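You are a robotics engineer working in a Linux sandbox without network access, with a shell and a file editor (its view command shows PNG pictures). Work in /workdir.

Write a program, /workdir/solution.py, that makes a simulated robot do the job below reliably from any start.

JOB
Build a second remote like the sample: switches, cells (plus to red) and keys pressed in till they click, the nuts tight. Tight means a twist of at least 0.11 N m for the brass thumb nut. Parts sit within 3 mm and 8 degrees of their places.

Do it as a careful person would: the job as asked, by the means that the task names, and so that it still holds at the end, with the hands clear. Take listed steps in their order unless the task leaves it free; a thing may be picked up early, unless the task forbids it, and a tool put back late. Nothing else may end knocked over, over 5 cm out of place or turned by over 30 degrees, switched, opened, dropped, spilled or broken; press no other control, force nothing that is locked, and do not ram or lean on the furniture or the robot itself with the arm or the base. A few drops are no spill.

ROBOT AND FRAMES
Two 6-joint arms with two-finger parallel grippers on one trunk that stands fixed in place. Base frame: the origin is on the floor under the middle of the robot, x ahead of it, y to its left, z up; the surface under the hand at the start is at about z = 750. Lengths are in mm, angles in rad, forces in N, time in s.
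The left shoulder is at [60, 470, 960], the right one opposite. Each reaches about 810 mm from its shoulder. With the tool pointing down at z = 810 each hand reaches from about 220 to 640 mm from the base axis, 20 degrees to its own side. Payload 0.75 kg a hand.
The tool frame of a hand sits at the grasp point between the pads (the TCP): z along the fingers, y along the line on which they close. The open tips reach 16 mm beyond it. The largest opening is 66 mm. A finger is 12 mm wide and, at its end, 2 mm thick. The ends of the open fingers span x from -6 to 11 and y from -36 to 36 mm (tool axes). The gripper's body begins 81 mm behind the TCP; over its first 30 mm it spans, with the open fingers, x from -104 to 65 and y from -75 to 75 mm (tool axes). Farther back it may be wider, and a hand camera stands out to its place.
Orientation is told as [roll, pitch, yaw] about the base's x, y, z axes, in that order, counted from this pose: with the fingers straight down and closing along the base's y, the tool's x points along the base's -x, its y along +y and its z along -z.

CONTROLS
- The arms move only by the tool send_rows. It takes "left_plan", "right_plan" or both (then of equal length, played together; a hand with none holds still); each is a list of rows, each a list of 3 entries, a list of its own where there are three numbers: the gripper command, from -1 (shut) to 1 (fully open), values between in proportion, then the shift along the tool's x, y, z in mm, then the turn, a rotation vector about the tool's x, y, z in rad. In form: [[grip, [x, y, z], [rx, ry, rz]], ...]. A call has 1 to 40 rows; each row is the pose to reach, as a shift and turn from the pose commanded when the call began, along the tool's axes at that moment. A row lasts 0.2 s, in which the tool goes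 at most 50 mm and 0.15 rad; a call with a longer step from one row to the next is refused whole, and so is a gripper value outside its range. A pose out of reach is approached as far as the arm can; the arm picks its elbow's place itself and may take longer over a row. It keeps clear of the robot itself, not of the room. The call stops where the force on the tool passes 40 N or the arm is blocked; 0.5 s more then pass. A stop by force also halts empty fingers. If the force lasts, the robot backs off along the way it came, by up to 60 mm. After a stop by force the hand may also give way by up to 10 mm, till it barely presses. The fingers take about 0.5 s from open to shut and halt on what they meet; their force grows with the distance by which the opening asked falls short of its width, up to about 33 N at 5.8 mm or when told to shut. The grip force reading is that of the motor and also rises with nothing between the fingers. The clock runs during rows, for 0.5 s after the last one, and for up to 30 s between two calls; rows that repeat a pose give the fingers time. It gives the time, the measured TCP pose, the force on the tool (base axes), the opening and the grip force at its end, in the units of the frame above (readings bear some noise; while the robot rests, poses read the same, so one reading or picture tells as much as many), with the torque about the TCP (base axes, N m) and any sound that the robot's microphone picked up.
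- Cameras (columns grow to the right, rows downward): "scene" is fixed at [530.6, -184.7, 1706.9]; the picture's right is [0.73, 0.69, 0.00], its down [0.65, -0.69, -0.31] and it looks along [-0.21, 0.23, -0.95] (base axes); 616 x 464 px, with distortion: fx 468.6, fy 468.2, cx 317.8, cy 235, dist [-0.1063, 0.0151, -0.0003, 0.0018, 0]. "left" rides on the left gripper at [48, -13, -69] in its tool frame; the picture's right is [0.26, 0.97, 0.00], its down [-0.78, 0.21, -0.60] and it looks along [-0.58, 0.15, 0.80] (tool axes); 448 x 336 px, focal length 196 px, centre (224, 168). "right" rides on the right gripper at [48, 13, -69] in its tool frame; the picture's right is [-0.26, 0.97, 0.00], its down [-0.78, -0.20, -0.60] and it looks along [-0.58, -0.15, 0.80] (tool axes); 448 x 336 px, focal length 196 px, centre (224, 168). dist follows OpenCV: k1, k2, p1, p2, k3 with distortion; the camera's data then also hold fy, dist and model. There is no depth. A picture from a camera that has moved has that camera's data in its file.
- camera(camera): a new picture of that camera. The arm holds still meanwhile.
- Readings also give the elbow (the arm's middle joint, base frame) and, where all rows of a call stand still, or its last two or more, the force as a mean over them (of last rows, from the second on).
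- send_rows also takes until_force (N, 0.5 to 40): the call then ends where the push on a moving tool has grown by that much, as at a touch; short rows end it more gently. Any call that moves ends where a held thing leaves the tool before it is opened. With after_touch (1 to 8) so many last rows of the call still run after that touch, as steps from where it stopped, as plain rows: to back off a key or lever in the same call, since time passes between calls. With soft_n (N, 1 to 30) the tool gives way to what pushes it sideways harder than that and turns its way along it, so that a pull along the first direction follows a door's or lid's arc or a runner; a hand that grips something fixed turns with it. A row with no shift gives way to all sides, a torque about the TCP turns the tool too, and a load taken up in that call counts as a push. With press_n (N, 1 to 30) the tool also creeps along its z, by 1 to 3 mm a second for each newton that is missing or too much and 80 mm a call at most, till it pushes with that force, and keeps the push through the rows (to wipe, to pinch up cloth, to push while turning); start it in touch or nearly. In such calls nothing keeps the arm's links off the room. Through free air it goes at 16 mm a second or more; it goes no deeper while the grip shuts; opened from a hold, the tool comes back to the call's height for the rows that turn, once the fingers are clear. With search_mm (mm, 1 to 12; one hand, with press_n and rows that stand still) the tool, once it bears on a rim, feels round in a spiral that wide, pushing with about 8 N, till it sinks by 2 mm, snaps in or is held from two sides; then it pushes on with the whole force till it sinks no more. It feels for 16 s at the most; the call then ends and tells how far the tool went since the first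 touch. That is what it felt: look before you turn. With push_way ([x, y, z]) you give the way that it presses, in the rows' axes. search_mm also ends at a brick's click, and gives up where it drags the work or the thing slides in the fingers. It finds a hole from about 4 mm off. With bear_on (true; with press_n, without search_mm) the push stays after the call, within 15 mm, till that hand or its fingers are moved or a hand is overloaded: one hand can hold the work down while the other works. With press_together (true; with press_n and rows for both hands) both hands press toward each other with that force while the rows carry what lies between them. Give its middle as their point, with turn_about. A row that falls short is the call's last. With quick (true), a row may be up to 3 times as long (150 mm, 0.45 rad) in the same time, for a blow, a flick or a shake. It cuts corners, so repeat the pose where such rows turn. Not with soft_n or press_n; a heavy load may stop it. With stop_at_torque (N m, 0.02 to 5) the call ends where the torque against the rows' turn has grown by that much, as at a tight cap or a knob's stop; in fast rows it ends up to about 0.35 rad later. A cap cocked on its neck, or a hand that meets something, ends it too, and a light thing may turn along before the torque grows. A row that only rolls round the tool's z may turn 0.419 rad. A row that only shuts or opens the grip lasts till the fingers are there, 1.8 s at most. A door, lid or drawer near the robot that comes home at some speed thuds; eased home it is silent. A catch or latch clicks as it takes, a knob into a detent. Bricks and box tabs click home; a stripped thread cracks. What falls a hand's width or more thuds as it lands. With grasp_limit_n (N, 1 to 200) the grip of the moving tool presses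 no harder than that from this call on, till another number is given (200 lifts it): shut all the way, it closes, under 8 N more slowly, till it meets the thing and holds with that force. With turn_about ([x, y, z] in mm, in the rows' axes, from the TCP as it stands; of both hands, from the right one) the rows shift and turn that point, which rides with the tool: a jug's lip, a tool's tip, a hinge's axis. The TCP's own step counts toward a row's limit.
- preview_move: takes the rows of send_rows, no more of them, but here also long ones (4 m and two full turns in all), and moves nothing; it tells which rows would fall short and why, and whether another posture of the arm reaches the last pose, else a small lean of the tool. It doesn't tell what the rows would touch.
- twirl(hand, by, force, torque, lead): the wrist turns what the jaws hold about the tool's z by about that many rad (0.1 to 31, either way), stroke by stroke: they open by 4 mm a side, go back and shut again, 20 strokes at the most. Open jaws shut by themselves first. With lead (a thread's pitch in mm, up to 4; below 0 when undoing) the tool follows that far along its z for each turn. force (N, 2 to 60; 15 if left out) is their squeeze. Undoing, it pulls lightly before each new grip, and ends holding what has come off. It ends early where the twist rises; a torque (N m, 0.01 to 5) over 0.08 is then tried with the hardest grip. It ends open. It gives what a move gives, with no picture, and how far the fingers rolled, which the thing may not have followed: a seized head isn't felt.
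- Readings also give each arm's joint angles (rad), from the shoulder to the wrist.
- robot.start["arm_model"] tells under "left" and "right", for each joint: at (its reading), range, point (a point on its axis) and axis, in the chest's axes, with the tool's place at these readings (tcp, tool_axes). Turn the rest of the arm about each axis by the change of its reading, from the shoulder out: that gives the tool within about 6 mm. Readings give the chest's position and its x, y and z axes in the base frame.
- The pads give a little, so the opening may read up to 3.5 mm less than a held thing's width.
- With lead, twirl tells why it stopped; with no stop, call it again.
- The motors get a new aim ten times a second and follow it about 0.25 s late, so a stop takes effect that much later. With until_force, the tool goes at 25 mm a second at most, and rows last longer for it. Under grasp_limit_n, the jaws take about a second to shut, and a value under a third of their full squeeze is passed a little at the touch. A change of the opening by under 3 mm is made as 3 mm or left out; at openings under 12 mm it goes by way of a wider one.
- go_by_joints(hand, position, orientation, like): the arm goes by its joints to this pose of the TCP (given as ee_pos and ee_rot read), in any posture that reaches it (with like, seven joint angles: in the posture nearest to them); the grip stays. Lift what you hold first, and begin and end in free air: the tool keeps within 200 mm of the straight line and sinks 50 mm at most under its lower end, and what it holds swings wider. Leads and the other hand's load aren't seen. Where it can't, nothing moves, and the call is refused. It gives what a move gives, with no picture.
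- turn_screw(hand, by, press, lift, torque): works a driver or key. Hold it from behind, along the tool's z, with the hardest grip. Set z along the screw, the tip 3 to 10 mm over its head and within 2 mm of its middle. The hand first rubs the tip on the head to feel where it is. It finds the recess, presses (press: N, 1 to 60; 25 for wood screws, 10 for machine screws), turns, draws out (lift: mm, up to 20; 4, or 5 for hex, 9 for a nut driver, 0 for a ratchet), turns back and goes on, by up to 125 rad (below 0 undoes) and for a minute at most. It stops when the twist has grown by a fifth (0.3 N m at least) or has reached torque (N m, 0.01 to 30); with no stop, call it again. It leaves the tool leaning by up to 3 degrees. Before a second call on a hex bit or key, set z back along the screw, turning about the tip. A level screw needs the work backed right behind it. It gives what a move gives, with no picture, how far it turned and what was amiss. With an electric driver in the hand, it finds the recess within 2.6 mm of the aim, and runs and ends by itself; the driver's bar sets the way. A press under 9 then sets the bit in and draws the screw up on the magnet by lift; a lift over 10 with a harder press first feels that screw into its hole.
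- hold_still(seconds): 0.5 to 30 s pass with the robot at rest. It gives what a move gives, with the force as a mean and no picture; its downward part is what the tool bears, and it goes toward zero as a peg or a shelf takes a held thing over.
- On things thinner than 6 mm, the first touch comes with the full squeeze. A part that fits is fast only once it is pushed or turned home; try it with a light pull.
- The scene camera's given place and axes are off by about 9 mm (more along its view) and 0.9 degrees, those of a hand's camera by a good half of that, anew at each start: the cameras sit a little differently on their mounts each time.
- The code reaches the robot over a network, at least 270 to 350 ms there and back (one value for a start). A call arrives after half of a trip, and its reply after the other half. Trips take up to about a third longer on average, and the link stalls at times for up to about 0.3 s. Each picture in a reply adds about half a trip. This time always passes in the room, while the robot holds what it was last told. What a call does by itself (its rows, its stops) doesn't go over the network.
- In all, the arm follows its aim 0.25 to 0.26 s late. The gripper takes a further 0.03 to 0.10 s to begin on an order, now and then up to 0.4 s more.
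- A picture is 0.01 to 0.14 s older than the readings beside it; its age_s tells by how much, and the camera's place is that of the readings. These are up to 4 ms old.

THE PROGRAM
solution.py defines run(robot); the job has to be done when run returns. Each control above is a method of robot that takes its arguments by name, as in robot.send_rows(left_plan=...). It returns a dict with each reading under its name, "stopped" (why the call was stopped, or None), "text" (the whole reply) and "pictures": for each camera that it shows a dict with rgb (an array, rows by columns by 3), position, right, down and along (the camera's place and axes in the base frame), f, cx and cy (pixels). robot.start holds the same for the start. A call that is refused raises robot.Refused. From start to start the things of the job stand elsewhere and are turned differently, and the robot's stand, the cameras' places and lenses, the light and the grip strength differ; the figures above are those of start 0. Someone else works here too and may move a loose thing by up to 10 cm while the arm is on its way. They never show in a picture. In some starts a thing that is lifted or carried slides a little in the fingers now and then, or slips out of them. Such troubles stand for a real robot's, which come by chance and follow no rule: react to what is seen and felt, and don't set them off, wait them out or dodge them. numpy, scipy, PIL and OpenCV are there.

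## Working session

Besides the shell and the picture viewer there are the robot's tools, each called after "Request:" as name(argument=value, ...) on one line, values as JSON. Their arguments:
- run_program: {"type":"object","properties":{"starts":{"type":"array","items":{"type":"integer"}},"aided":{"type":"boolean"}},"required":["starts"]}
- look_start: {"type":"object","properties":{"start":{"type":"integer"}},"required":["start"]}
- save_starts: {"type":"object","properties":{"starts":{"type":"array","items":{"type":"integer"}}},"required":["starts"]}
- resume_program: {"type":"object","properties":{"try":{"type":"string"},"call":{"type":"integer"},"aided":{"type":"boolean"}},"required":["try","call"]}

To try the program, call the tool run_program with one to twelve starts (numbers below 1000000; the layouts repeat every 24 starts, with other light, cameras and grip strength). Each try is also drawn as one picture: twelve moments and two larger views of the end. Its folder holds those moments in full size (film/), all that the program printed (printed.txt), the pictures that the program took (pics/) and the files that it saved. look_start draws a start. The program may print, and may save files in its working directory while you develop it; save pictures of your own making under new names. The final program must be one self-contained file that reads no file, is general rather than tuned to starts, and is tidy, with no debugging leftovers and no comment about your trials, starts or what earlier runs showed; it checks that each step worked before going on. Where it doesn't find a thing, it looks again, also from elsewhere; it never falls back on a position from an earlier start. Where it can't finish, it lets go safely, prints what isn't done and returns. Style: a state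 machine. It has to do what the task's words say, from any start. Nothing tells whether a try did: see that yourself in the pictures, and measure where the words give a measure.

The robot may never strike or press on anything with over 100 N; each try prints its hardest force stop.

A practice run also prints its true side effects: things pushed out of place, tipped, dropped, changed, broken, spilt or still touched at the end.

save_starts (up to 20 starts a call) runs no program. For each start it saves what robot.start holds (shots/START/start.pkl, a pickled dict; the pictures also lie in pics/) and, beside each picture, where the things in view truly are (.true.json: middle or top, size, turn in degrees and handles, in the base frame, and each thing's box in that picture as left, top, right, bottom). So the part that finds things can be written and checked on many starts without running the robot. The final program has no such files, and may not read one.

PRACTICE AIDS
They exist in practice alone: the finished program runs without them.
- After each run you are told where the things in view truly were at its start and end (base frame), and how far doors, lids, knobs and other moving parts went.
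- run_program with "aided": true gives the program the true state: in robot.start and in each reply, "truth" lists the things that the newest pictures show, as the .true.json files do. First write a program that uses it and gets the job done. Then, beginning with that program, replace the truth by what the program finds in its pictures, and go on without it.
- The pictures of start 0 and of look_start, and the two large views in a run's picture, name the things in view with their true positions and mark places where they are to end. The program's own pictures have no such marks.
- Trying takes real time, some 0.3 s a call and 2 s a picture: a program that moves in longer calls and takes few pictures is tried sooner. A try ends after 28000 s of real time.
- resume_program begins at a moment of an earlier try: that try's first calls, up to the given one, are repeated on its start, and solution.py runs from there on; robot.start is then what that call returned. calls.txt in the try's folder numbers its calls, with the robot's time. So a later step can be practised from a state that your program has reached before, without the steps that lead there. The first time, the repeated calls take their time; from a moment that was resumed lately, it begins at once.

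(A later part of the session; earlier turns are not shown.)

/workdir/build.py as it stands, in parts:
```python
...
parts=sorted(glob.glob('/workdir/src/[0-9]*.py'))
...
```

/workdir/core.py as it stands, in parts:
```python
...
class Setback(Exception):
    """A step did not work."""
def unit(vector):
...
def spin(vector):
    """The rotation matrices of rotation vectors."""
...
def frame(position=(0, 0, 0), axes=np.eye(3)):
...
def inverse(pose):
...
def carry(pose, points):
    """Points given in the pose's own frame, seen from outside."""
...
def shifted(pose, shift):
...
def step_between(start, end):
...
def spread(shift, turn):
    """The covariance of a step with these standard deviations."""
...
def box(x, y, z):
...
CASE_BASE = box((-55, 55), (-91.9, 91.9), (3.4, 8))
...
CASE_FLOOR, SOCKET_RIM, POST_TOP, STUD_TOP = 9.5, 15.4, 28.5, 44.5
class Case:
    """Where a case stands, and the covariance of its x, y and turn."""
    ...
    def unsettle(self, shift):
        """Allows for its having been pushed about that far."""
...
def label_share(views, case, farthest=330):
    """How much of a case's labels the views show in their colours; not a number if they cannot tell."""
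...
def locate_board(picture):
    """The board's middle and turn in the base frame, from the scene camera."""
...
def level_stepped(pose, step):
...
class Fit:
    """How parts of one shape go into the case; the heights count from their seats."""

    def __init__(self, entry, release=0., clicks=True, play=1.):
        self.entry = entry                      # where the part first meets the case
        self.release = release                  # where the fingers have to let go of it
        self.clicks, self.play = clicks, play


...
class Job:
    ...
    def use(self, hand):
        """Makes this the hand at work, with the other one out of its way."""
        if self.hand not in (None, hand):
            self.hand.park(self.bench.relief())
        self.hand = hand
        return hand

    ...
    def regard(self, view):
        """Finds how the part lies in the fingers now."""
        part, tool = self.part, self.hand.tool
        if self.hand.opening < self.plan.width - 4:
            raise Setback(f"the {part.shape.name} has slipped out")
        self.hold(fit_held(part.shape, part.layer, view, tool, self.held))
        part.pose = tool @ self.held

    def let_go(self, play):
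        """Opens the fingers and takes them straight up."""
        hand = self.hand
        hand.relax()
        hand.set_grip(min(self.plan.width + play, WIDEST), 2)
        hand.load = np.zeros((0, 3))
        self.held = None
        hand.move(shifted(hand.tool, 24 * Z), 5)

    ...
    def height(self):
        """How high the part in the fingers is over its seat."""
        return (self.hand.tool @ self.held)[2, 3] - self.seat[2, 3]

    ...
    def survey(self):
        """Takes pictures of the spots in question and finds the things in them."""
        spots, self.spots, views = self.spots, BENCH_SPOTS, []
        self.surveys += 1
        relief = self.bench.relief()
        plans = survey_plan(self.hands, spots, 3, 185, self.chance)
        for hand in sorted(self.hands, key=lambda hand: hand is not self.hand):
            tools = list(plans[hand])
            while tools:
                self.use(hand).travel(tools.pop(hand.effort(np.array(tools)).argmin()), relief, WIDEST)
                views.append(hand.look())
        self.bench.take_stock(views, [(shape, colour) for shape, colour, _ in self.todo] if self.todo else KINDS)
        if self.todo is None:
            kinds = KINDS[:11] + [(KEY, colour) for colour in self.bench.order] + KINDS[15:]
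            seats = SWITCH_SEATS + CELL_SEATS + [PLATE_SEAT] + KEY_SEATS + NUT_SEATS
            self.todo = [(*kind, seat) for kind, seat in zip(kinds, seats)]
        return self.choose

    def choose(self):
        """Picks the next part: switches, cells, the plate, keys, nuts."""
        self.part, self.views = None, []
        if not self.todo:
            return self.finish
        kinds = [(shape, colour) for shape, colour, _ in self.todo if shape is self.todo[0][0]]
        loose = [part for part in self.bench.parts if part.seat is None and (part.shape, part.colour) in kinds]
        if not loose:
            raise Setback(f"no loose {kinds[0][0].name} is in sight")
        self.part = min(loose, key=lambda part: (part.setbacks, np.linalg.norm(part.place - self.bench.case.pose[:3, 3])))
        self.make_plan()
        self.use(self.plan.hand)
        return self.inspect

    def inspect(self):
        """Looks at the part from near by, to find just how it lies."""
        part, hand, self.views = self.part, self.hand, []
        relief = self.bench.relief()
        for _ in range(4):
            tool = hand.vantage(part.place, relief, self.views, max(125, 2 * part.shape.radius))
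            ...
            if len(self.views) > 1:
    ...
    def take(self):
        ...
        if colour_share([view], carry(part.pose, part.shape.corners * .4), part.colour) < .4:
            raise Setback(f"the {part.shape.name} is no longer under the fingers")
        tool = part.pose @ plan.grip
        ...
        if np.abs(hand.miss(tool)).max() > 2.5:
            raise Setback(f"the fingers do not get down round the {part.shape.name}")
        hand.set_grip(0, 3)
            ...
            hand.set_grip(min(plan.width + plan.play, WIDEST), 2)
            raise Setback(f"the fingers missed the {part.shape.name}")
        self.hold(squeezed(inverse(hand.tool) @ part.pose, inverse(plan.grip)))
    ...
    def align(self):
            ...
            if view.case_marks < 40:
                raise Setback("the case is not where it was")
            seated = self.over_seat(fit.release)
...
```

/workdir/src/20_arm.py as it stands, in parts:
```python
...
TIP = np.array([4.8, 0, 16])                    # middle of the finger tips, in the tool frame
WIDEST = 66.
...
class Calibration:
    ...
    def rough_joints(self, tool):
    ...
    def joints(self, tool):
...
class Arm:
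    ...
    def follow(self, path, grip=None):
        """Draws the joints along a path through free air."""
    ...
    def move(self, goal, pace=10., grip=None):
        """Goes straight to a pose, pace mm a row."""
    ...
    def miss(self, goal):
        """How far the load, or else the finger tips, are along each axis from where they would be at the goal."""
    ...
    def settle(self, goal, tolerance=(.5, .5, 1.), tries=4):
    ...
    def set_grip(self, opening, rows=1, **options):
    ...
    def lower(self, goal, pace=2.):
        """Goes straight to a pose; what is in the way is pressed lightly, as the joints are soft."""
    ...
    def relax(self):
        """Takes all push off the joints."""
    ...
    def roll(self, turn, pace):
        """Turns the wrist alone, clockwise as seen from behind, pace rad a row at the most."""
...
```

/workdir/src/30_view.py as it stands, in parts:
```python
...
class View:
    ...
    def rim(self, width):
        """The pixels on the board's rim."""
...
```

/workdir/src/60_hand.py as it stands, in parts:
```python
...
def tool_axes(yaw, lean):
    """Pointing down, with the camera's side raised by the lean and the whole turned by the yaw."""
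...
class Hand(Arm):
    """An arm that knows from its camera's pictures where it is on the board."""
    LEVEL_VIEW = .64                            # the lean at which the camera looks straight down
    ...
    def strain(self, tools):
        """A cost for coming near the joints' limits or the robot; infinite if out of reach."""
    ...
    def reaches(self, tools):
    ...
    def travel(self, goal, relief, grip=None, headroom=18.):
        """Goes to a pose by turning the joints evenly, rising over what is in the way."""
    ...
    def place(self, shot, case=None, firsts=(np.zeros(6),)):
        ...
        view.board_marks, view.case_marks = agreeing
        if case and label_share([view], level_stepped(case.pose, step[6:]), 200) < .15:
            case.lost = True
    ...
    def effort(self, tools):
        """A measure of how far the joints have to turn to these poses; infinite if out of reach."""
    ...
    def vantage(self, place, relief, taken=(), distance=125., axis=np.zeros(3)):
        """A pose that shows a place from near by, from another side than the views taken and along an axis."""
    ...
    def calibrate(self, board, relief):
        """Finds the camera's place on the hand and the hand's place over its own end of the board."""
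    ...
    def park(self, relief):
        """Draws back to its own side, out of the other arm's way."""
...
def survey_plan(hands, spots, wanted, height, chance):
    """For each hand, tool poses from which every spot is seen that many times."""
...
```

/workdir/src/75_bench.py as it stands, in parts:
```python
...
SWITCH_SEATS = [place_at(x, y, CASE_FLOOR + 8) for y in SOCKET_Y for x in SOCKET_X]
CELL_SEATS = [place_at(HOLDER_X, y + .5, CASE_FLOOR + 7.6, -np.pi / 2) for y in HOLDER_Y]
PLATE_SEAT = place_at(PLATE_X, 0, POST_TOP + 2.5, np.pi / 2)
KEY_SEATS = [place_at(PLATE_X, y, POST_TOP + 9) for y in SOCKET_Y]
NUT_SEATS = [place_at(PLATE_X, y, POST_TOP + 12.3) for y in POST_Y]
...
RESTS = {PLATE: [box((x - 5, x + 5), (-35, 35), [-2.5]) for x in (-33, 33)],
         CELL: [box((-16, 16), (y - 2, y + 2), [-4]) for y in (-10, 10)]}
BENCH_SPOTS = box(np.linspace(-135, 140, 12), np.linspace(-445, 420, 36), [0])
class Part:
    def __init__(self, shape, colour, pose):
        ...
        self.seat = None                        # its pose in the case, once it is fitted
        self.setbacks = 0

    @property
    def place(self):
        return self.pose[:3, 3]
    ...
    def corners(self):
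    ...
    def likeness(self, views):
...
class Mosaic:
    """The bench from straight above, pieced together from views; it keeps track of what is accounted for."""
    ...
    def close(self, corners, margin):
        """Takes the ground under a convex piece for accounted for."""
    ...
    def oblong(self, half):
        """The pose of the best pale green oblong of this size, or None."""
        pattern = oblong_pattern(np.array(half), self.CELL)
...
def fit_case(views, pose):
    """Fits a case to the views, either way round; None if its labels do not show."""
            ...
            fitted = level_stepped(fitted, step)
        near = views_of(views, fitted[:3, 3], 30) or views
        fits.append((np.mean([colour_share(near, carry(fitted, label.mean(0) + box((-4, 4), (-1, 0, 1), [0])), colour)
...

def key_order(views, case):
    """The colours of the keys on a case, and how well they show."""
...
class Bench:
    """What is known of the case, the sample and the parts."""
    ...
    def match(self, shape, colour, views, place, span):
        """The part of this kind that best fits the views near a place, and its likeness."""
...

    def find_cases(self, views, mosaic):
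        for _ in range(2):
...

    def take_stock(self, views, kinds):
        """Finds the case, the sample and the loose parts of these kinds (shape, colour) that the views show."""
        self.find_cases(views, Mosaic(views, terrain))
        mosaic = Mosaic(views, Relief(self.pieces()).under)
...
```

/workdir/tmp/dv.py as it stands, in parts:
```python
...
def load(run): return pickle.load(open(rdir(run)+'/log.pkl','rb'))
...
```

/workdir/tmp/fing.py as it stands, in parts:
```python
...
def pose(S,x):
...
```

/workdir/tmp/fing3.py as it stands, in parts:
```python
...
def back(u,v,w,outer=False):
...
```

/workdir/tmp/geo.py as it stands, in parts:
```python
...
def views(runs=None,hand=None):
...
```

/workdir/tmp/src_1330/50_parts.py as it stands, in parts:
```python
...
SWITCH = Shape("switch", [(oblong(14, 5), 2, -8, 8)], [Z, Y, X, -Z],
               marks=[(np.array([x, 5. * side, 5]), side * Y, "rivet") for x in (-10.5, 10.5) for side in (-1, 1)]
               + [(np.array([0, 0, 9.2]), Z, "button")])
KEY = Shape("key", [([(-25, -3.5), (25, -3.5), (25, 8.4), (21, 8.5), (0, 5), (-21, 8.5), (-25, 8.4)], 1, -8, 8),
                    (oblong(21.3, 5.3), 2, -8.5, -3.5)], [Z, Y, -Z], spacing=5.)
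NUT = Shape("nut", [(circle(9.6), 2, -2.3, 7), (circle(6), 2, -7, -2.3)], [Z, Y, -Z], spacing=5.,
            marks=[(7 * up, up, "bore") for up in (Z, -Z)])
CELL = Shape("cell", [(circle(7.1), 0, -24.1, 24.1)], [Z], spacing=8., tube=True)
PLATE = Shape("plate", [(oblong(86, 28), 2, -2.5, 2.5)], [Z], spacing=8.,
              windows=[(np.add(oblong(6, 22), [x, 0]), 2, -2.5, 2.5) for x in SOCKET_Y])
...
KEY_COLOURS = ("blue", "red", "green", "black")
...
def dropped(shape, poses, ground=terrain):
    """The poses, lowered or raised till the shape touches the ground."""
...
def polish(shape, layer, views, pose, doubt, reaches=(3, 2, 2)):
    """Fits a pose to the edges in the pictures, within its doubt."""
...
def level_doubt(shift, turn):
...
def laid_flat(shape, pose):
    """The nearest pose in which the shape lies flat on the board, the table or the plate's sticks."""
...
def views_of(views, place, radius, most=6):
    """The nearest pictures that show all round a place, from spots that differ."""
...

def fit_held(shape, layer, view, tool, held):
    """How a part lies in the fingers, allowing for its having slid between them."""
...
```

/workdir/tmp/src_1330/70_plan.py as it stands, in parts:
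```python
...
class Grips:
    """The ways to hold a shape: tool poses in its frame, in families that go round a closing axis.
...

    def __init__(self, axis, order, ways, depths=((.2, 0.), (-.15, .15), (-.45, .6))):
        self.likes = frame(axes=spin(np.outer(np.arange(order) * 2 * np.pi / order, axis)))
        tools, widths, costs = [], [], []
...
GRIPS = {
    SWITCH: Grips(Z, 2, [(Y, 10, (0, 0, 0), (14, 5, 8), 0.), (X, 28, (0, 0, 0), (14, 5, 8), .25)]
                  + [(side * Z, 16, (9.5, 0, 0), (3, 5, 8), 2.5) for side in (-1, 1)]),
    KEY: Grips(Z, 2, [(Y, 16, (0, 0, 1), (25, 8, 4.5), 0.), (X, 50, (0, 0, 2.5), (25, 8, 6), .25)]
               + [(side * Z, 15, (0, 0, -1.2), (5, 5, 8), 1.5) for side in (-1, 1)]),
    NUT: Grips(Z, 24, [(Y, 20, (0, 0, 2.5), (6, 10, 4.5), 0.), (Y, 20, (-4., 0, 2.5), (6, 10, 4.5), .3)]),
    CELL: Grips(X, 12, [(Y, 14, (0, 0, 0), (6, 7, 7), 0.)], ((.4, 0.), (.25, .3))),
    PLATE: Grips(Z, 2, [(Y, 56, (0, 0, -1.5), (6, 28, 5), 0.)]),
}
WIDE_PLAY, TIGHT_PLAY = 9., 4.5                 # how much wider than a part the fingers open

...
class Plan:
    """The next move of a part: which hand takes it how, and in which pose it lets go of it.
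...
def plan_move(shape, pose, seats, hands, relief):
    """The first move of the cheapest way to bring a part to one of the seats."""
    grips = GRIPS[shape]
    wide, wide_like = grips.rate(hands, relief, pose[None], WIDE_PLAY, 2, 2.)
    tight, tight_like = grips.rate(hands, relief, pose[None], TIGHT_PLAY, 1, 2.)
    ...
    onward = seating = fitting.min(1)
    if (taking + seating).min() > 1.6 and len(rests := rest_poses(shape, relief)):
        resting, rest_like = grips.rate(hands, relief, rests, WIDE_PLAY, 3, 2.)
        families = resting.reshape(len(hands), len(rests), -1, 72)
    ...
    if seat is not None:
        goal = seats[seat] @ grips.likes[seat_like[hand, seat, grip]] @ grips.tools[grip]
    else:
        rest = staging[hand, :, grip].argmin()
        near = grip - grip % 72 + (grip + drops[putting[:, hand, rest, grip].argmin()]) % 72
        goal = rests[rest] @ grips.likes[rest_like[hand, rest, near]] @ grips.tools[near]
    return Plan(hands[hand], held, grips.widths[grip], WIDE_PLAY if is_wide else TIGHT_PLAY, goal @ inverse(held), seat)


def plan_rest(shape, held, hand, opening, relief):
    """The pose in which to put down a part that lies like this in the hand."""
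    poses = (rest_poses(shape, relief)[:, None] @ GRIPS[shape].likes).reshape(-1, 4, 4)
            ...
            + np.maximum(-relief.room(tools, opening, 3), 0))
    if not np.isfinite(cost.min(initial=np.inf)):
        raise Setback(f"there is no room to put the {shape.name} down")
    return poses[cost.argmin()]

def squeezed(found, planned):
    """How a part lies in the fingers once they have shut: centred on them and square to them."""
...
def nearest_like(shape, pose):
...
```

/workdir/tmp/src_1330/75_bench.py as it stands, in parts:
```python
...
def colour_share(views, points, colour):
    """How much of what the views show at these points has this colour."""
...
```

```bash
cd /workdir && cat > tmp/ed.py <<'E'
def sub(f,*pairs):
    f='/workdir/src/'+f;s=open(f).read()
    for a,b in pairs:
        assert s.count(a)==1,(f,a,s.count(a));s=s.replace(a,b)
    open(f,'w').write(s)
def between(f,a,b,new):
    f='/workdir/src/'+f;s=open(f).read();assert s.count(a)==1,(a,s.count(a));i=s.index(a);j=s.index(b,i) if b else len(s)
    open(f,'w').write(s[:i]+new+s[j:])
E
cd tmp && python3 - <<'E'
from ed import *
sub('60_hand.py',('200) < .15:','200) < .25:'))
between('75_bench.py','        near = views_of(views, fitted[:3, 3], 30) or views','def key_order','''        fits.append(fitted)
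    return next((Case(pose) for pose in fits if label_share(views, pose) > .68), None)


''')
between('75_bench.py','    def find_cases(','    def take_stock','''    def find_cases(self, views):
        """Finds the case and the sample anew, unless the views agree with where they were."""
        known = [case for case in (self.case, self.sample)
                 if case and not case.lost and not label_share(views, case.pose) < .6]
        mosaic = Mosaic(views, terrain)
        for case in known:
            mosaic.close(carry(case.pose, CASE_BASE), 2)
        for _ in range(4):
            if len(known) == 2 or (pose := mosaic.oblong(CASE_BASE.max(0)[:2])) is None:
                break
            mosaic.close(carry(pose, CASE_BASE), 2)
            if found := fit_case(views, pose):
                order, share = key_order(views, found)
                if self.case in known or (self.sample not in known and share > .4):
                    self.sample, self.order = found, self.order or order
                else:
                    self.case = found
                known.append(found)
        if self.case not in known or self.sample not in known:
            raise Setback("the case and the sample are not both in sight")

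''')
sub('75_bench.py',('self.find_cases(views, Mosaic(views, terrain))','self.find_cases(views)'),
('''CELL: [box((-16, 16), (y - 2, y + 2), [-4]) for y in (-10, 10)]}''','''CELL: [box((-16, 16), (y - 2, y + 2), [-3.1]) for y in (-9.2, 9.2)]}'''),
('y + .5, CASE_FLOOR + 7.6','y + .9, CASE_FLOOR + 7.6'),
('''        self.setbacks = 0

    @property
    def place''','''        self.setbacks = self.misses = 0

    @property
    def place'''))
between('50_parts.py','def fit_held(',None,'''def fit_held(shape, layer, view, tool, held, doubt):
    """How a part lies in the fingers, given to about doubt mm, allowing for its having slid between them."""
    to_board = np.kron(np.eye(2), tool[:3, :3])
    kept = polish(shape, layer, [view], tool @ held,
                  doubt ** 2 * to_board @ spread([1, .45, .7], [.014, .017, .017]) @ to_board.T)
    steps = np.insert(box(np.arange(-9, 9.1, 1.5), np.arange(-4, 8.1, 2), np.arange(-.45, .46, .09)), [1, 2, 3], 0, 1)
    poses = tool @ frame(held[:3, 3] + steps[:, :3], spin(steps[:, 3:]) @ held[:3, :3])
    scores = likeness(shape, layer, view, poses, 1.6) - np.abs(steps) @ [.01, 0, .015, 0, .2, 0]
    slid = polish(shape, layer, [view], poses[scores.argmax()],
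                  to_board @ spread([1.5, .3, 1.5], [.01, .06, .02]) @ to_board.T, (4, 3, 2))
    gain = np.diff(likeness(shape, layer, view, np.array([kept, slid])))[0]
    return inverse(tool) @ (slid if gain > .15 else kept)


def plus_first(views, pose, before):
    """A cell's pose with its x axis toward the plus end."""
    along = pose[:3, 0] * np.sign(pose[:3, 0] @ before[:3, 0])
    across = unit(np.cross(Z, along))
    return frame(pose[:3, 3], np.c_[along, across, np.cross(along, across)])
''')
sub('70_plan.py',
('''depths=((.2, 0.), (-.15, .15), (-.45, .6))):
''','''depths=((.2, 0.), (-.15, .15), (-.45, .6)), play=9.):
        self.play = play                        # how much wider than the part the fingers open, given room
'''),
('''NUT: Grips(Z, 24, [(Y, 20, (0, 0, 2.5), (6, 10, 4.5), 0.), (Y, 20, (-4., 0, 2.5), (6, 10, 4.5), .3)]),''',
 '''NUT: Grips(Z, 24, [(Y, 19.5, (0, 0, 2.5), (6, 10, 4.5), 0.), (Y, 19.5, (-4., 0, 2.5), (6, 10, 4.5), .3)]),'''),
('((.4, 0.), (.25, .3))),','((.4, 0.), (.25, .3)), 5.),'),
('''WIDE_PLAY, TIGHT_PLAY = 9., 4.5                 # how much wider than a part the fingers open''','''TIGHT_PLAY = 4.5'''),
('pose[None], WIDE_PLAY, 2, 2.)','pose[None], grips.play, 2, 2.)'),
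('rests, WIDE_PLAY, 3, 2.)','rests, grips.play, 3, 2.)'),
('''        goal = seats[seat] @ grips.likes[seat_like[hand, seat, grip]] @ grips.tools[grip]
''','''        goal = seats[seat] @ grips.likes[seat_like[hand, seat, grip]] @ grips.tools[grip] @ inverse(held)
'''),
('''        goal = rests[rest] @ grips.likes[rest_like[hand, rest, near]] @ grips.tools[near]
    return Plan(hands[hand], held, grips.widths[grip], WIDE_PLAY if is_wide else TIGHT_PLAY, goal @ inverse(held), seat)
''','''        goal = dropped(shape, rests[rest] @ grips.likes[rest_like[hand, rest, near]] @ grips.tools[near] @ inverse(held))
    return Plan(hands[hand], held, grips.widths[grip], grips.play if is_wide else TIGHT_PLAY, goal, seat)
'''),
('''    """The pose in which to put down a part that lies like this in the hand."""''','''    """The pose in which to put down a part that lies like this in the hand, or None if there is no room."""'''),
('''    if not np.isfinite(cost.min(initial=np.inf)):
        raise Setback(f"there is no room to put the {shape.name} down")
    return poses[cost.argmin()]''','''    return poses[cost.argmin()] if np.isfinite(cost.min(initial=np.inf)) else None'''),
('''    if (taking + seating).min() > 1.6 and len(rests''','''    if (taking + seating).min() > 1.6 and len(rests'''))
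E
cd .. && cat > src/80_job.py <<'E'


# ---------------------------------------------------------------------------- the job

class Fit:
    """How parts of one shape go into the case; the heights count from their seats."""

    def __init__(self, entry, inside, release=0.):
        self.entry = entry                      # where the part first meets the case
        self.inside = inside                    # below which it has surely found its way in
        self.release = release                  # how far the fingers take it without force


FITS = {SWITCH: Fit(5.9, 3.2), CELL: Fit(13., 4.8, 3.), PLATE: Fit(16., 3.), KEY: Fit(4.8, 2.4), NUT: Fit(11., 7.5, 4.)}
KINDS = ([(SWITCH, "black")] * 8 + [(CELL, "orange")] * 2 + [(PLATE, "pale green")]
         + [(KEY, colour) for colour in KEY_COLOURS] + [(NUT, "brass")] * 2)
PITCH = .8                                      # of the studs' thread
STROKE = 2.8                                    # how far the wrist turns to either side
TIGHT = .14                                     # the twist to be felt on a nut after the turn has ended, in N m


class Job:
    """A state machine: each state is a method that returns the next state, or None at the end."""
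    MOST_SETBACKS = 40

    def __init__(self, robot):
        self.robot, self.bench = robot, Bench()
        self.chance = np.random.default_rng(0)
        self.hands, self.hand = [Hand(robot, name) for name in ("left", "right")], None
        self.scene = robot.start["pictures"]["scene"]
        self.todo = None                        # the seats yet to be filled, in order: (shape, colour, seat)
        self.spots = BENCH_SPOTS                # what the next survey has to show
        self.part = self.plan = self.seat = None
        self.held = self.origin = None          # the part's pose in the hand, and the one that it was taken from
        self.strokes = 0                        # made on the nut that is on its stud
        self.views = []
        self.failed, self.setbacks = None, 0

    def run(self):
        state = self.set_up
        while state:
            state = self.step(state)

    def step(self, state):
        try:
            return state()
        except (Setback, self.robot.Refused) as trouble:
            print(f"Setback in {state.__name__}: {trouble}")
            self.failed, self.setbacks = state.__name__, self.setbacks + 1
            if state in (self.give_up, self.finish):
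                return self.report
            return self.recover if self.setbacks < self.MOST_SETBACKS else self.give_up

    # ------------------------------------------------------------------------ shared steps

    def use(self, hand):
        """Makes this the hand at work, with the other one out of its way."""
        if self.hand not in (None, hand):
            self.hand.park(self.bench.relief())
        self.hand = hand
        return hand

    def look(self):
        view = self.hand.look(self.bench.case)
        if self.bench.case.lost:
            raise Setback("the case is not where it was")
        return view

    def look_at_part(self):
        """Adds a view of the part from another side."""
        part, relief = self.part, self.bench.relief()
        tool = self.hand.vantage(part.place, relief, self.views, max(125, 2 * part.shape.radius),
                                 part.pose[:3, 0] * (part.shape is CELL))
        self.hand.travel(tool, relief, WIDEST)
        self.views.append(self.look())

    def open_seats(self):
        return [seat for shape, colour, seat in self.todo if (shape, colour) == (self.part.shape, self.part.colour)]

    def make_plan(self):
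        seats = self.bench.case.pose @ np.array(self.open_seats())
        self.plan = plan_move(self.part.shape, self.part.pose, shifted(seats, FITS[self.part.shape].release * Z),
                              self.hands, self.bench.relief(self.part))

    def survey_round(self, place):
        self.spots = BENCH_SPOTS[np.linalg.norm(BENCH_SPOTS[:, :2] - place[:2], axis=1) < 125]
        return self.survey

    def hold(self, held):
        """Notes how the part lies in the fingers; None if they are empty."""
        self.held, shape = held, self.part.shape
        self.hand.load = np.zeros((0, 3)) if held is None else carry(held, np.vstack([shape.corners, shape.points]))

    def has_slipped(self):
        return self.held is not None and self.hand.opening < self.plan.width - 4

    def regard(self, doubt):
        """Looks how the part lies in the fingers now."""
        part, view = self.part, self.look()
        if self.has_slipped():
            raise Setback(f"the {part.shape.name} has slipped out")
        self.hold(fit_held(part.shape, part.layer, view, self.hand.tool, self.held, doubt))
        part.pose = self.hand.tool @ self.held

    def let_go(self, play, rise=24):
        """Opens the fingers and takes them straight up."""
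        hand = self.hand
        hand.relax()
        hand.set_grip(min(self.plan.width + play, WIDEST), 2)
        self.hold(None)
        hand.move(shifted(hand.tool, rise * Z), 5)

    def over_seat(self, height):
        """The tool pose that holds the part this high over its seat; after each miss it aims a little elsewhere."""
        count = self.part.misses % 10
        aside = .5 * np.sqrt(count) * np.array([np.cos(2.4 * count), np.sin(2.4 * count),
                                                .7 * np.sin(4.1 * count) / self.part.shape.radius])
        return shifted(level_stepped(self.bench.case.pose @ self.seat, aside) @ inverse(self.held), height * Z)

    def height(self):
        """How high the part in the fingers is over its seat."""
        return (self.hand.tool @ self.held)[2, 3] - self.seat[2, 3]

    def press_till_click(self, forces):
        hand = self.hand
        for force in forces:
            if "snap" not in hand.heard and hand.force[2] < 31:
                hand.press(force)
        self.bench.case.unsettle(2)

    def bear_on_nut(self, force):
        """Presses on the nut in the fingers, and holds the case in its place by it."""
        aside = self.bench.case.pose @ self.seat - self.hand.tool @ self.held
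        self.hand.press(force, np.clip(aside[:2, 3], -3, 3))

    # ------------------------------------------------------------------------ the states: finding things

    def set_up(self):
        """Finds the board, and where each hand and its camera truly are."""
        if self.failed:
            for hand in self.hands:
                hand.follow(np.linspace(hand.joints, hand.PARKED, 25))
            self.hand, self.scene = None, self.robot.camera(camera="scene")["pictures"]["scene"]
        board = locate_board(self.scene)
        for hand in self.hands:
            self.use(hand).calibrate(board, self.bench.relief())
        return self.survey

    def survey(self):
        """Takes pictures of the spots in question and finds the things in them."""
        spots, self.spots, views = self.spots, BENCH_SPOTS, []
        relief, worker = self.bench.relief(), self.hand
        plans = survey_plan(self.hands, spots, 3, 185, self.chance)
        for hand in sorted(self.hands, key=lambda hand: hand is not worker):
            tools = list(plans[hand])
            while tools:
                tool = tools.pop(hand.effort(np.array(tools)).argmin())
                self.use(hand).travel(tool, relief, None if len(hand.load) else WIDEST)
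                views.append(hand.look())
        at_work = self.part if self.held is not None or self.strokes else None
        self.bench.take_stock(views, [(shape, colour) for shape, colour, _ in self.todo] if self.todo else KINDS, at_work)
        if self.todo is None:
            kinds = KINDS[:11] + [(KEY, colour) for colour in self.bench.order] + KINDS[15:]
            seats = SWITCH_SEATS + CELL_SEATS + [PLATE_SEAT] + KEY_SEATS + NUT_SEATS
            self.todo = [(*kind, seat) for kind, seat in zip(kinds, seats)]
        if not at_work:
            return self.choose
        self.use(self.plan.hand)
        return self.grip_nut if self.strokes else self.set_aside if self.plan.seat is None else self.bring

    def choose(self):
        """Picks the next part: switches, cells, the plate, keys, nuts."""
        if not self.todo:
            return self.finish
        kinds = [(shape, colour) for shape, colour, _ in self.todo if shape is self.todo[0][0]]
        loose = [part for part in self.bench.parts if part.seat is None and (part.shape, part.colour) in kinds]
        middle = self.bench.case.pose[:3, 3]
        for self.part in sorted(loose, key=lambda part: (part.setbacks, np.linalg.norm(part.place - middle))):
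            self.make_plan()
            if self.plan:
                self.use(self.plan.hand)
                return self.inspect
        self.part = None
        raise Setback(f"no {kinds[0][0].name} is in sight that a hand can take and fit")

    def inspect(self):
        """Looks at the part from near by, to find just how it lies."""
        part, self.views = self.part, []
        self.look_at_part()
        for _ in range(3):
            self.look_at_part()
            found, score = self.bench.match(part.shape, part.colour, self.views, part.place, 6.)
            if score > .55:
                part.pose = plus_first(self.views, found.pose, part.pose) if part.shape is CELL else found.pose
                self.make_plan()
                return self.take if self.plan else self.choose
        self.bench.parts.remove(part)
        raise Setback(f"the {part.colour} {part.shape.name} is not where it was")

    # ------------------------------------------------------------------------ the states: moving a part

    def take(self):
        part, plan = self.part, self.plan
        hand, opening = self.use(plan.hand), min(plan.width + plan.play, WIDEST)
        tool = part.pose @ plan.grip
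        up = unit(Z - tool[2, 1] * tool[:3, 1])
        hand.travel(shifted(tool, 20 * up), self.bench.relief(), opening)
        view = self.look()
        part.pose = polish(part.shape, part.layer, self.views + [view, view], part.pose, spread(.7, .02))
        if colour_share([view], carry(part.pose, part.shape.corners * .4), part.colour) < .4:
            raise Setback(f"the {part.shape.name} is no longer under the fingers")
        tool = part.pose @ plan.grip
        hand.move(shifted(tool, 7 * up), 7)
        hand.settle(shifted(tool, 7 * up), (.8, .8, 2), 2)
        hand.move(tool, 3)
        hand.settle(tool, (1., 1., 1.), 2)
        if hand.miss(tool).max() > 2.5:
            raise Setback(f"the fingers do not get down round the {part.shape.name}")
        hand.set_grip(0, 3)
        if not plan.width - 4 < hand.opening < plan.width + 2:
            raise Setback(f"the fingers missed the {part.shape.name}")
        self.origin = part.pose
        self.hold(squeezed(inverse(hand.tool) @ part.pose, inverse(plan.grip)))
        hand.move(shifted(hand.tool, 22 * up), 6)
        if plan.seat is None:
            return self.put_down
        seat = self.open_seats()[plan.seat]
        self.seat = seat @ nearest_like(part.shape, inverse(self.bench.case.pose @ seat) @ plan.goal)
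        if part.shape is PLATE:                 # its edges show best here, over the white board
            self.regard(.7)
        return self.bring

    def set_aside(self):
        """Picks a free spot for the part in the fingers, or else the one that it came from."""
        opening = min(self.plan.width + self.plan.play, WIDEST)
        goal = plan_rest(self.part.shape, self.held, self.hand, opening, self.bench.relief(self.part))
        self.plan.goal, self.plan.seat = self.origin if goal is None else goal, None
        return self.put_down

    def put_down(self):
        """Puts the part down, to take it anew."""
        part, plan, hand = self.part, self.plan, self.hand
        hand.travel(shifted(plan.goal @ inverse(self.held), 15 * Z), self.bench.relief(part))
        self.regard(.7)
        goal = plan.goal @ inverse(self.held)
        hand.move(shifted(goal, 4 * Z), 6)
        hand.lower(shifted(goal, -.3 * Z))
        part.pose = laid_flat(part.shape, hand.tool @ self.held)
        self.let_go(plan.play)
        return self.inspect

    def bring(self):
        """Brings the part over its seat, high enough to be clear of the case wherever that stands."""
        part, hand = self.part, self.hand
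        if part.shape is NUT:                   # with the camera toward the case
            seats = self.seat @ GRIPS[NUT].likes
            tools = self.bench.case.pose @ seats @ inverse(self.held)
            outward = unit(tools[:, :3, 3] - self.bench.case.pose[:3, 3])
            self.seat = seats[(hand.strain(tools) - (tools[:, :3, 0] * outward).sum(1)).argmin()]
        bottom = carry(self.seat, part.shape.corners)[:, 2].min()
        hand.travel(self.over_seat(STUD_TOP + 9 - bottom), self.bench.relief(part))
        self.regard(.25 if part.shape is PLATE else .7)
        return self.aim

    # ------------------------------------------------------------------------ the states: fitting a part

    def aim(self):
        """Holds the part just over its seat, by what the camera shows of both."""
        part, hand, fit = self.part, self.hand, FITS[self.part.shape]
        seated = self.over_seat(fit.release)
        room = self.bench.relief(part).room(seated, self.plan.width + 2, 0)
        if not hand.reaches(seated) or room < -2 or seated[2, 2] > (-.99 if part.shape is NUT else -.85):
            raise Setback(f"the {part.shape.name} has slid too far in the fingers")
        hand.move(self.over_seat(fit.entry + 3.5), 6)
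        self.regard(.25 if part.shape is PLATE else .5)
        hand.settle(self.over_seat(fit.entry + 2.5), (.45, .45, 1.5), 5)
        return self.insert

    def insert(self):
        """Lowers the part, and lifts it again if it stands on the rim."""
        part, hand, fit = self.part, self.hand, FITS[self.part.shape]
        hand.heard = ""
        hand.lower(self.over_seat(fit.entry - 4.3))
        if self.height() < fit.entry - 2.2 and "snap" not in hand.heard:
            hand.lower(shifted(hand.tool, (fit.release - self.height() - .5) * Z))
        self.bench.case.unsettle(1.5)
        if "snap" in hand.heard or self.height() < fit.inside:
            return self.turn_nut if part.shape is NUT else self.press
        part.misses += 1
        hand.relax()
        hand.move(shifted(hand.tool, (fit.entry + 4 - self.height()) * Z), 3)
        if part.misses % 7 == 0:
            raise Setback(f"the {part.shape.name} does not go in")
        return self.aim

    def press(self):
        """Presses the part home in the fingers, if they have room for that, and lets go of it."""
        part, hand = self.part, self.hand
        if part.shape in (SWITCH, KEY):
            self.press_till_click((8, 13, 18, 22))
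        part.pose = hand.tool @ self.held
        self.let_go(TIGHT_PLAY)
        return self.check_plate if part.shape is PLATE else self.record if "snap" in hand.heard else self.poke

    def poke(self):
        """Presses the part home with the finger tips; one that stays too high is taken anew."""
        hand, part = self.hand, self.part
        self.look()
        seat = self.bench.case.pose @ self.seat
        top = seat[2, 3] + (6 if part.shape is KEY else part.shape.corners[:, 2].max())
        axes = tool_axes(np.arctan2(seat[1, 0], seat[0, 0]) + np.array([.5, -.5]) * np.pi, np.zeros(2))
        tools = frame(np.r_[seat[:2, 3], top] - axes @ TIP, axes)
        tool = tools[(hand.effort(tools) + hand.strain(tools)).argmin()]
        hand.travel(shifted(tool, 14 * Z), self.bench.relief(), 13)
        self.look()
        hand.move(shifted(tool, 6 * Z), 4)
        hand.settle(shifted(tool, 6 * Z), (.7, .7, 2), 2)
        hand.lower(tool)
        self.press_till_click((8, 14, 20, 25, 29))
        is_home = "snap" in hand.heard or hand.miss(tool)[2] < 1.2 and hand.force[2] > 15
        hand.relax()
        hand.move(shifted(hand.tool, 24 * Z), 5)
        if not is_home:
            raise Setback(f"the {part.shape.name} does not click in")
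        return self.record

    def check_plate(self):
        """Looks how the plate lies on its posts, since the keys have to follow its slots."""
        part, self.views = self.part, []
        part.pose = frame(np.r_[part.place[:2], self.seat[2, 3]], laid_flat(PLATE, part.pose)[:3, :3])
        for _ in range(2):
            self.look_at_part()
        part.pose = polish(PLATE, part.layer, self.views, part.pose, level_doubt(.8, .01))
        if part.likeness(self.views) < .25:
            raise Setback("the plate does not lie on its posts")
        seat = inverse(self.bench.case.pose) @ part.pose
        self.todo = [(shape, colour, seat @ inverse(self.seat) @ goal if shape is KEY else goal)
                     for shape, colour, goal in self.todo]
        self.seat = seat
        return self.record

    def turn_nut(self):
        """Turns the nut by one stroke of the wrist, in small steps once it is near the plate."""
        hand = self.hand
        self.strokes += 1
        free = (self.height() - 1.2) * 2 * np.pi / PITCH
        self.bear_on_nut(6)
        twists = [0]
        while (left := STROKE + hand.side * hand.joints[5]) > .05:
            turn = min(left, np.clip(free, .08, 1.2))
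            hand.roll(turn, .145)
            free -= turn
            twists.append(hand.twist)
            if max(twists[-1] - .04, np.mean(twists[-2:])) > .11:
                return self.tighten
        return self.swing_back

    def tighten(self):
        """Bears down on the nut, so that the case holds against the twist, and feels whether it is tight."""
        self.bear_on_nut(10)
        twists = []
        for _ in range(3):
            self.hand.roll(.025, .145)
            twists.append(self.hand.twist)
        if np.mean(twists[1:]) < TIGHT:
            return self.turn_nut
        self.let_go(TIGHT_PLAY)
        self.bench.case.unsettle(12)
        self.look()
        return self.record

    def swing_back(self):
        """Lets go of the nut and turns the wrist back over it."""
        hand, case = self.hand, self.bench.case
        if self.strokes > 24:
            return self.give_up
        self.part.pose = hand.tool @ self.held
        case.pose = shifted(case.pose, (self.part.pose - case.pose @ self.seat)[:3, 3] * [1, 1, 0])
        case.unsettle(2)
        self.let_go(TIGHT_PLAY, 8)
        hand.roll(hand.side * hand.joints[5] - STROKE, .4)
        return self.grip_nut

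    def grip_nut(self):
        """Takes the nut on its stud anew, with the wrist turned back."""
        part, hand = self.part, self.hand
        seat = self.bench.case.pose @ self.seat
        axes = tool_axes(np.arange(0, 2 * np.pi, .03), np.zeros(210))
        axes = axes[np.abs(hand.side * hand.calibration.rough_joints(frame(seat[:3, 3], axes))[:, 5]
                           + hand.side * hand.calibration.state[9] * 0 - STROKE).argmin()]
        if np.abs(step_between(hand.tool, frame(seat[:3, 3] + 26 * Z, axes))).max() > 15:
            hand.travel(frame(seat[:3, 3] + 32 * Z, axes), self.bench.relief(), self.plan.width + TIGHT_PLAY)
        view = self.look()
        guess = frame(np.r_[(self.bench.case.pose @ self.seat)[:2, 3], part.place[2]])
        part.pose = polish(NUT, part.layer, [view], guess, spread([.4, .4, 2], .003), (4, 3, 2))
        tool = frame(part.place + 18 * Z, axes)
        hand.move(tool, 3)
        hand.settle(tool, (1, 1, 1), 2)
        hand.set_grip(0, 3)
        if not self.plan.width - 4 < hand.opening < self.plan.width + 2:
            raise Setback("the fingers missed the nut on its stud")
        self.hold(inverse(hand.tool) @ part.pose)
        return self.turn_nut

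    def record(self):
        """Notes that the part is in its seat."""
        self.part.seat, self.strokes = self.seat, 0
        self.todo = [(shape, colour, seat) for shape, colour, seat in self.todo
                     if shape is not self.part.shape or np.linalg.norm(seat[:3, 3] - self.seat[:3, 3]) > 8]
        return self.choose

    # ------------------------------------------------------------------------ the states: trouble and the end

    def recover(self):
        """Takes the hand up after a setback, and picks the way to go on."""
        hand, part = self.hand, self.part
        if self.failed == "set_up" or self.todo is None:
            return self.set_up if self.failed == "set_up" else self.survey
        if part:
            part.setbacks += 1
        slipped = self.has_slipped()
        inside = self.held is not None and self.failed in ("insert", "press") and self.height() < FITS[part.shape].inside
        if inside and part.shape is not NUT and not slipped:
            part.pose = hand.tool @ self.held
            self.let_go(TIGHT_PLAY)
            return self.check_plate if part.shape is PLATE else self.poke
        if slipped or self.strokes or (self.failed == "take" and self.held is None and hand.grip == 0):
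            self.let_go(TIGHT_PLAY)
        elif hand.tool[2, 3] < 80:
            hand.relax()
            hand.move(shifted(hand.tool, 22 * Z), 5)
        if self.bench.case.lost or not part:
            return self.survey
        if self.strokes:
            return self.grip_nut
        if slipped:
            self.bench.parts.remove(part)
            return self.survey_round(hand.tool[:3, 3])
        if self.held is not None:
            return self.set_aside
        return self.inspect if self.failed in ("poke", "check_plate") else self.survey_round(part.place)

    def give_up(self):
        """Puts down what the hand holds."""
        if self.held is not None:
            if not self.strokes and not self.has_slipped():
                self.set_aside()()
            else:
                self.let_go(TIGHT_PLAY)
        return self.finish

    def finish(self):
        if self.hand and self.hand.calibration:
            self.hand.park(self.bench.relief())
        return self.report

    def report(self):
        left = Counter(f"{colour} {shape.name}" for shape, colour, *_ in (KINDS if self.todo is None else self.todo))
        print("Not fitted: " + ", ".join(f"{count} x {name}" for name, count in left.items()) if left
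              else "The remote is built.")
E
cat > src/90_run.py <<'E'


def run(robot):
    Job(robot).run()
E
cat build.py
```

```text
import glob,sys
parts=sorted(glob.glob('/workdir/src/[0-9]*.py'))
extra=[a for a in sys.argv[1:] if a.endswith('.py')]
src=''.join(open(p).read() for p in parts)
open('/workdir/core.py','w').write(src)
if extra or 'final' in sys.argv:
    open('/workdir/solution.py','w').write(src+''.join('\n\n'+open(e).read() for e in extra))
```

```bash
cd /workdir && python3 - <<'E'
import json,glob,numpy as np
for s in range(24):
    T=json.load(open(glob.glob(f'shots/{s}/pics/*scene*.true.json')[0]))['things']
    P=[t for t in T if 'plate' in t['name']]
    if not P: print(s,'no plate');continue
    m=np.array(P[0]['centre'][:2])+[-60,220];o=[]
    for y in(77,-77):
        p=m+[25.2,y];o.append([int(np.hypot(*(p-[60,470*k]))) for k in(1,-1)])
    print(s,m,o)
E
```

```text
0 [374. 150.] [[417, 775], [522, 640]]
1 [324. 100.] [[411, 708], [532, 571]]
2 [374.  50.] [[482, 686], [601, 557]]
3 [474. 250.] [[461, 910], [530, 778]]
4 [424.  50.] [[518, 712], [631, 589]]
5 [374. 100.] [[448, 730], [561, 598]]
6 [324. 100.] [[411, 708], [532, 571]]
7 [374. 250.] [[368, 866], [450, 726]]
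8 [424. 100.] [[487, 755], [592, 628]]
9 [324. 100.] [[411, 708], [532, 571]]
10 [474. 100.] [[527, 781], [626, 660]]
11 [374. 100.] [[448, 730], [561, 598]]
12 [424. 100.] [[487, 755], [592, 628]]
13 [374. 150.] [[417, 775], [522, 640]]
14 [374. 250.] [[368, 866], [450, 726]]
15 [374. 100.] [[448, 730], [561, 598]]
16 [424. 200.] [[434, 842], [521, 709]]
17 [374.  50.] [[482, 686], [601, 557]]
18 [424. 100.] [[487, 755], [592, 628]]
19 [374.  50.] [[482, 686], [601, 557]]
20 [324. 250.] [[322, 847], [414, 705]]
21 [374. 150.] [[417, 775], [522, 640]]
22 [424.  50.] [[518, 712], [631, 589]]
23 [424. 200.] [[434, 842], [521, 709]]
```

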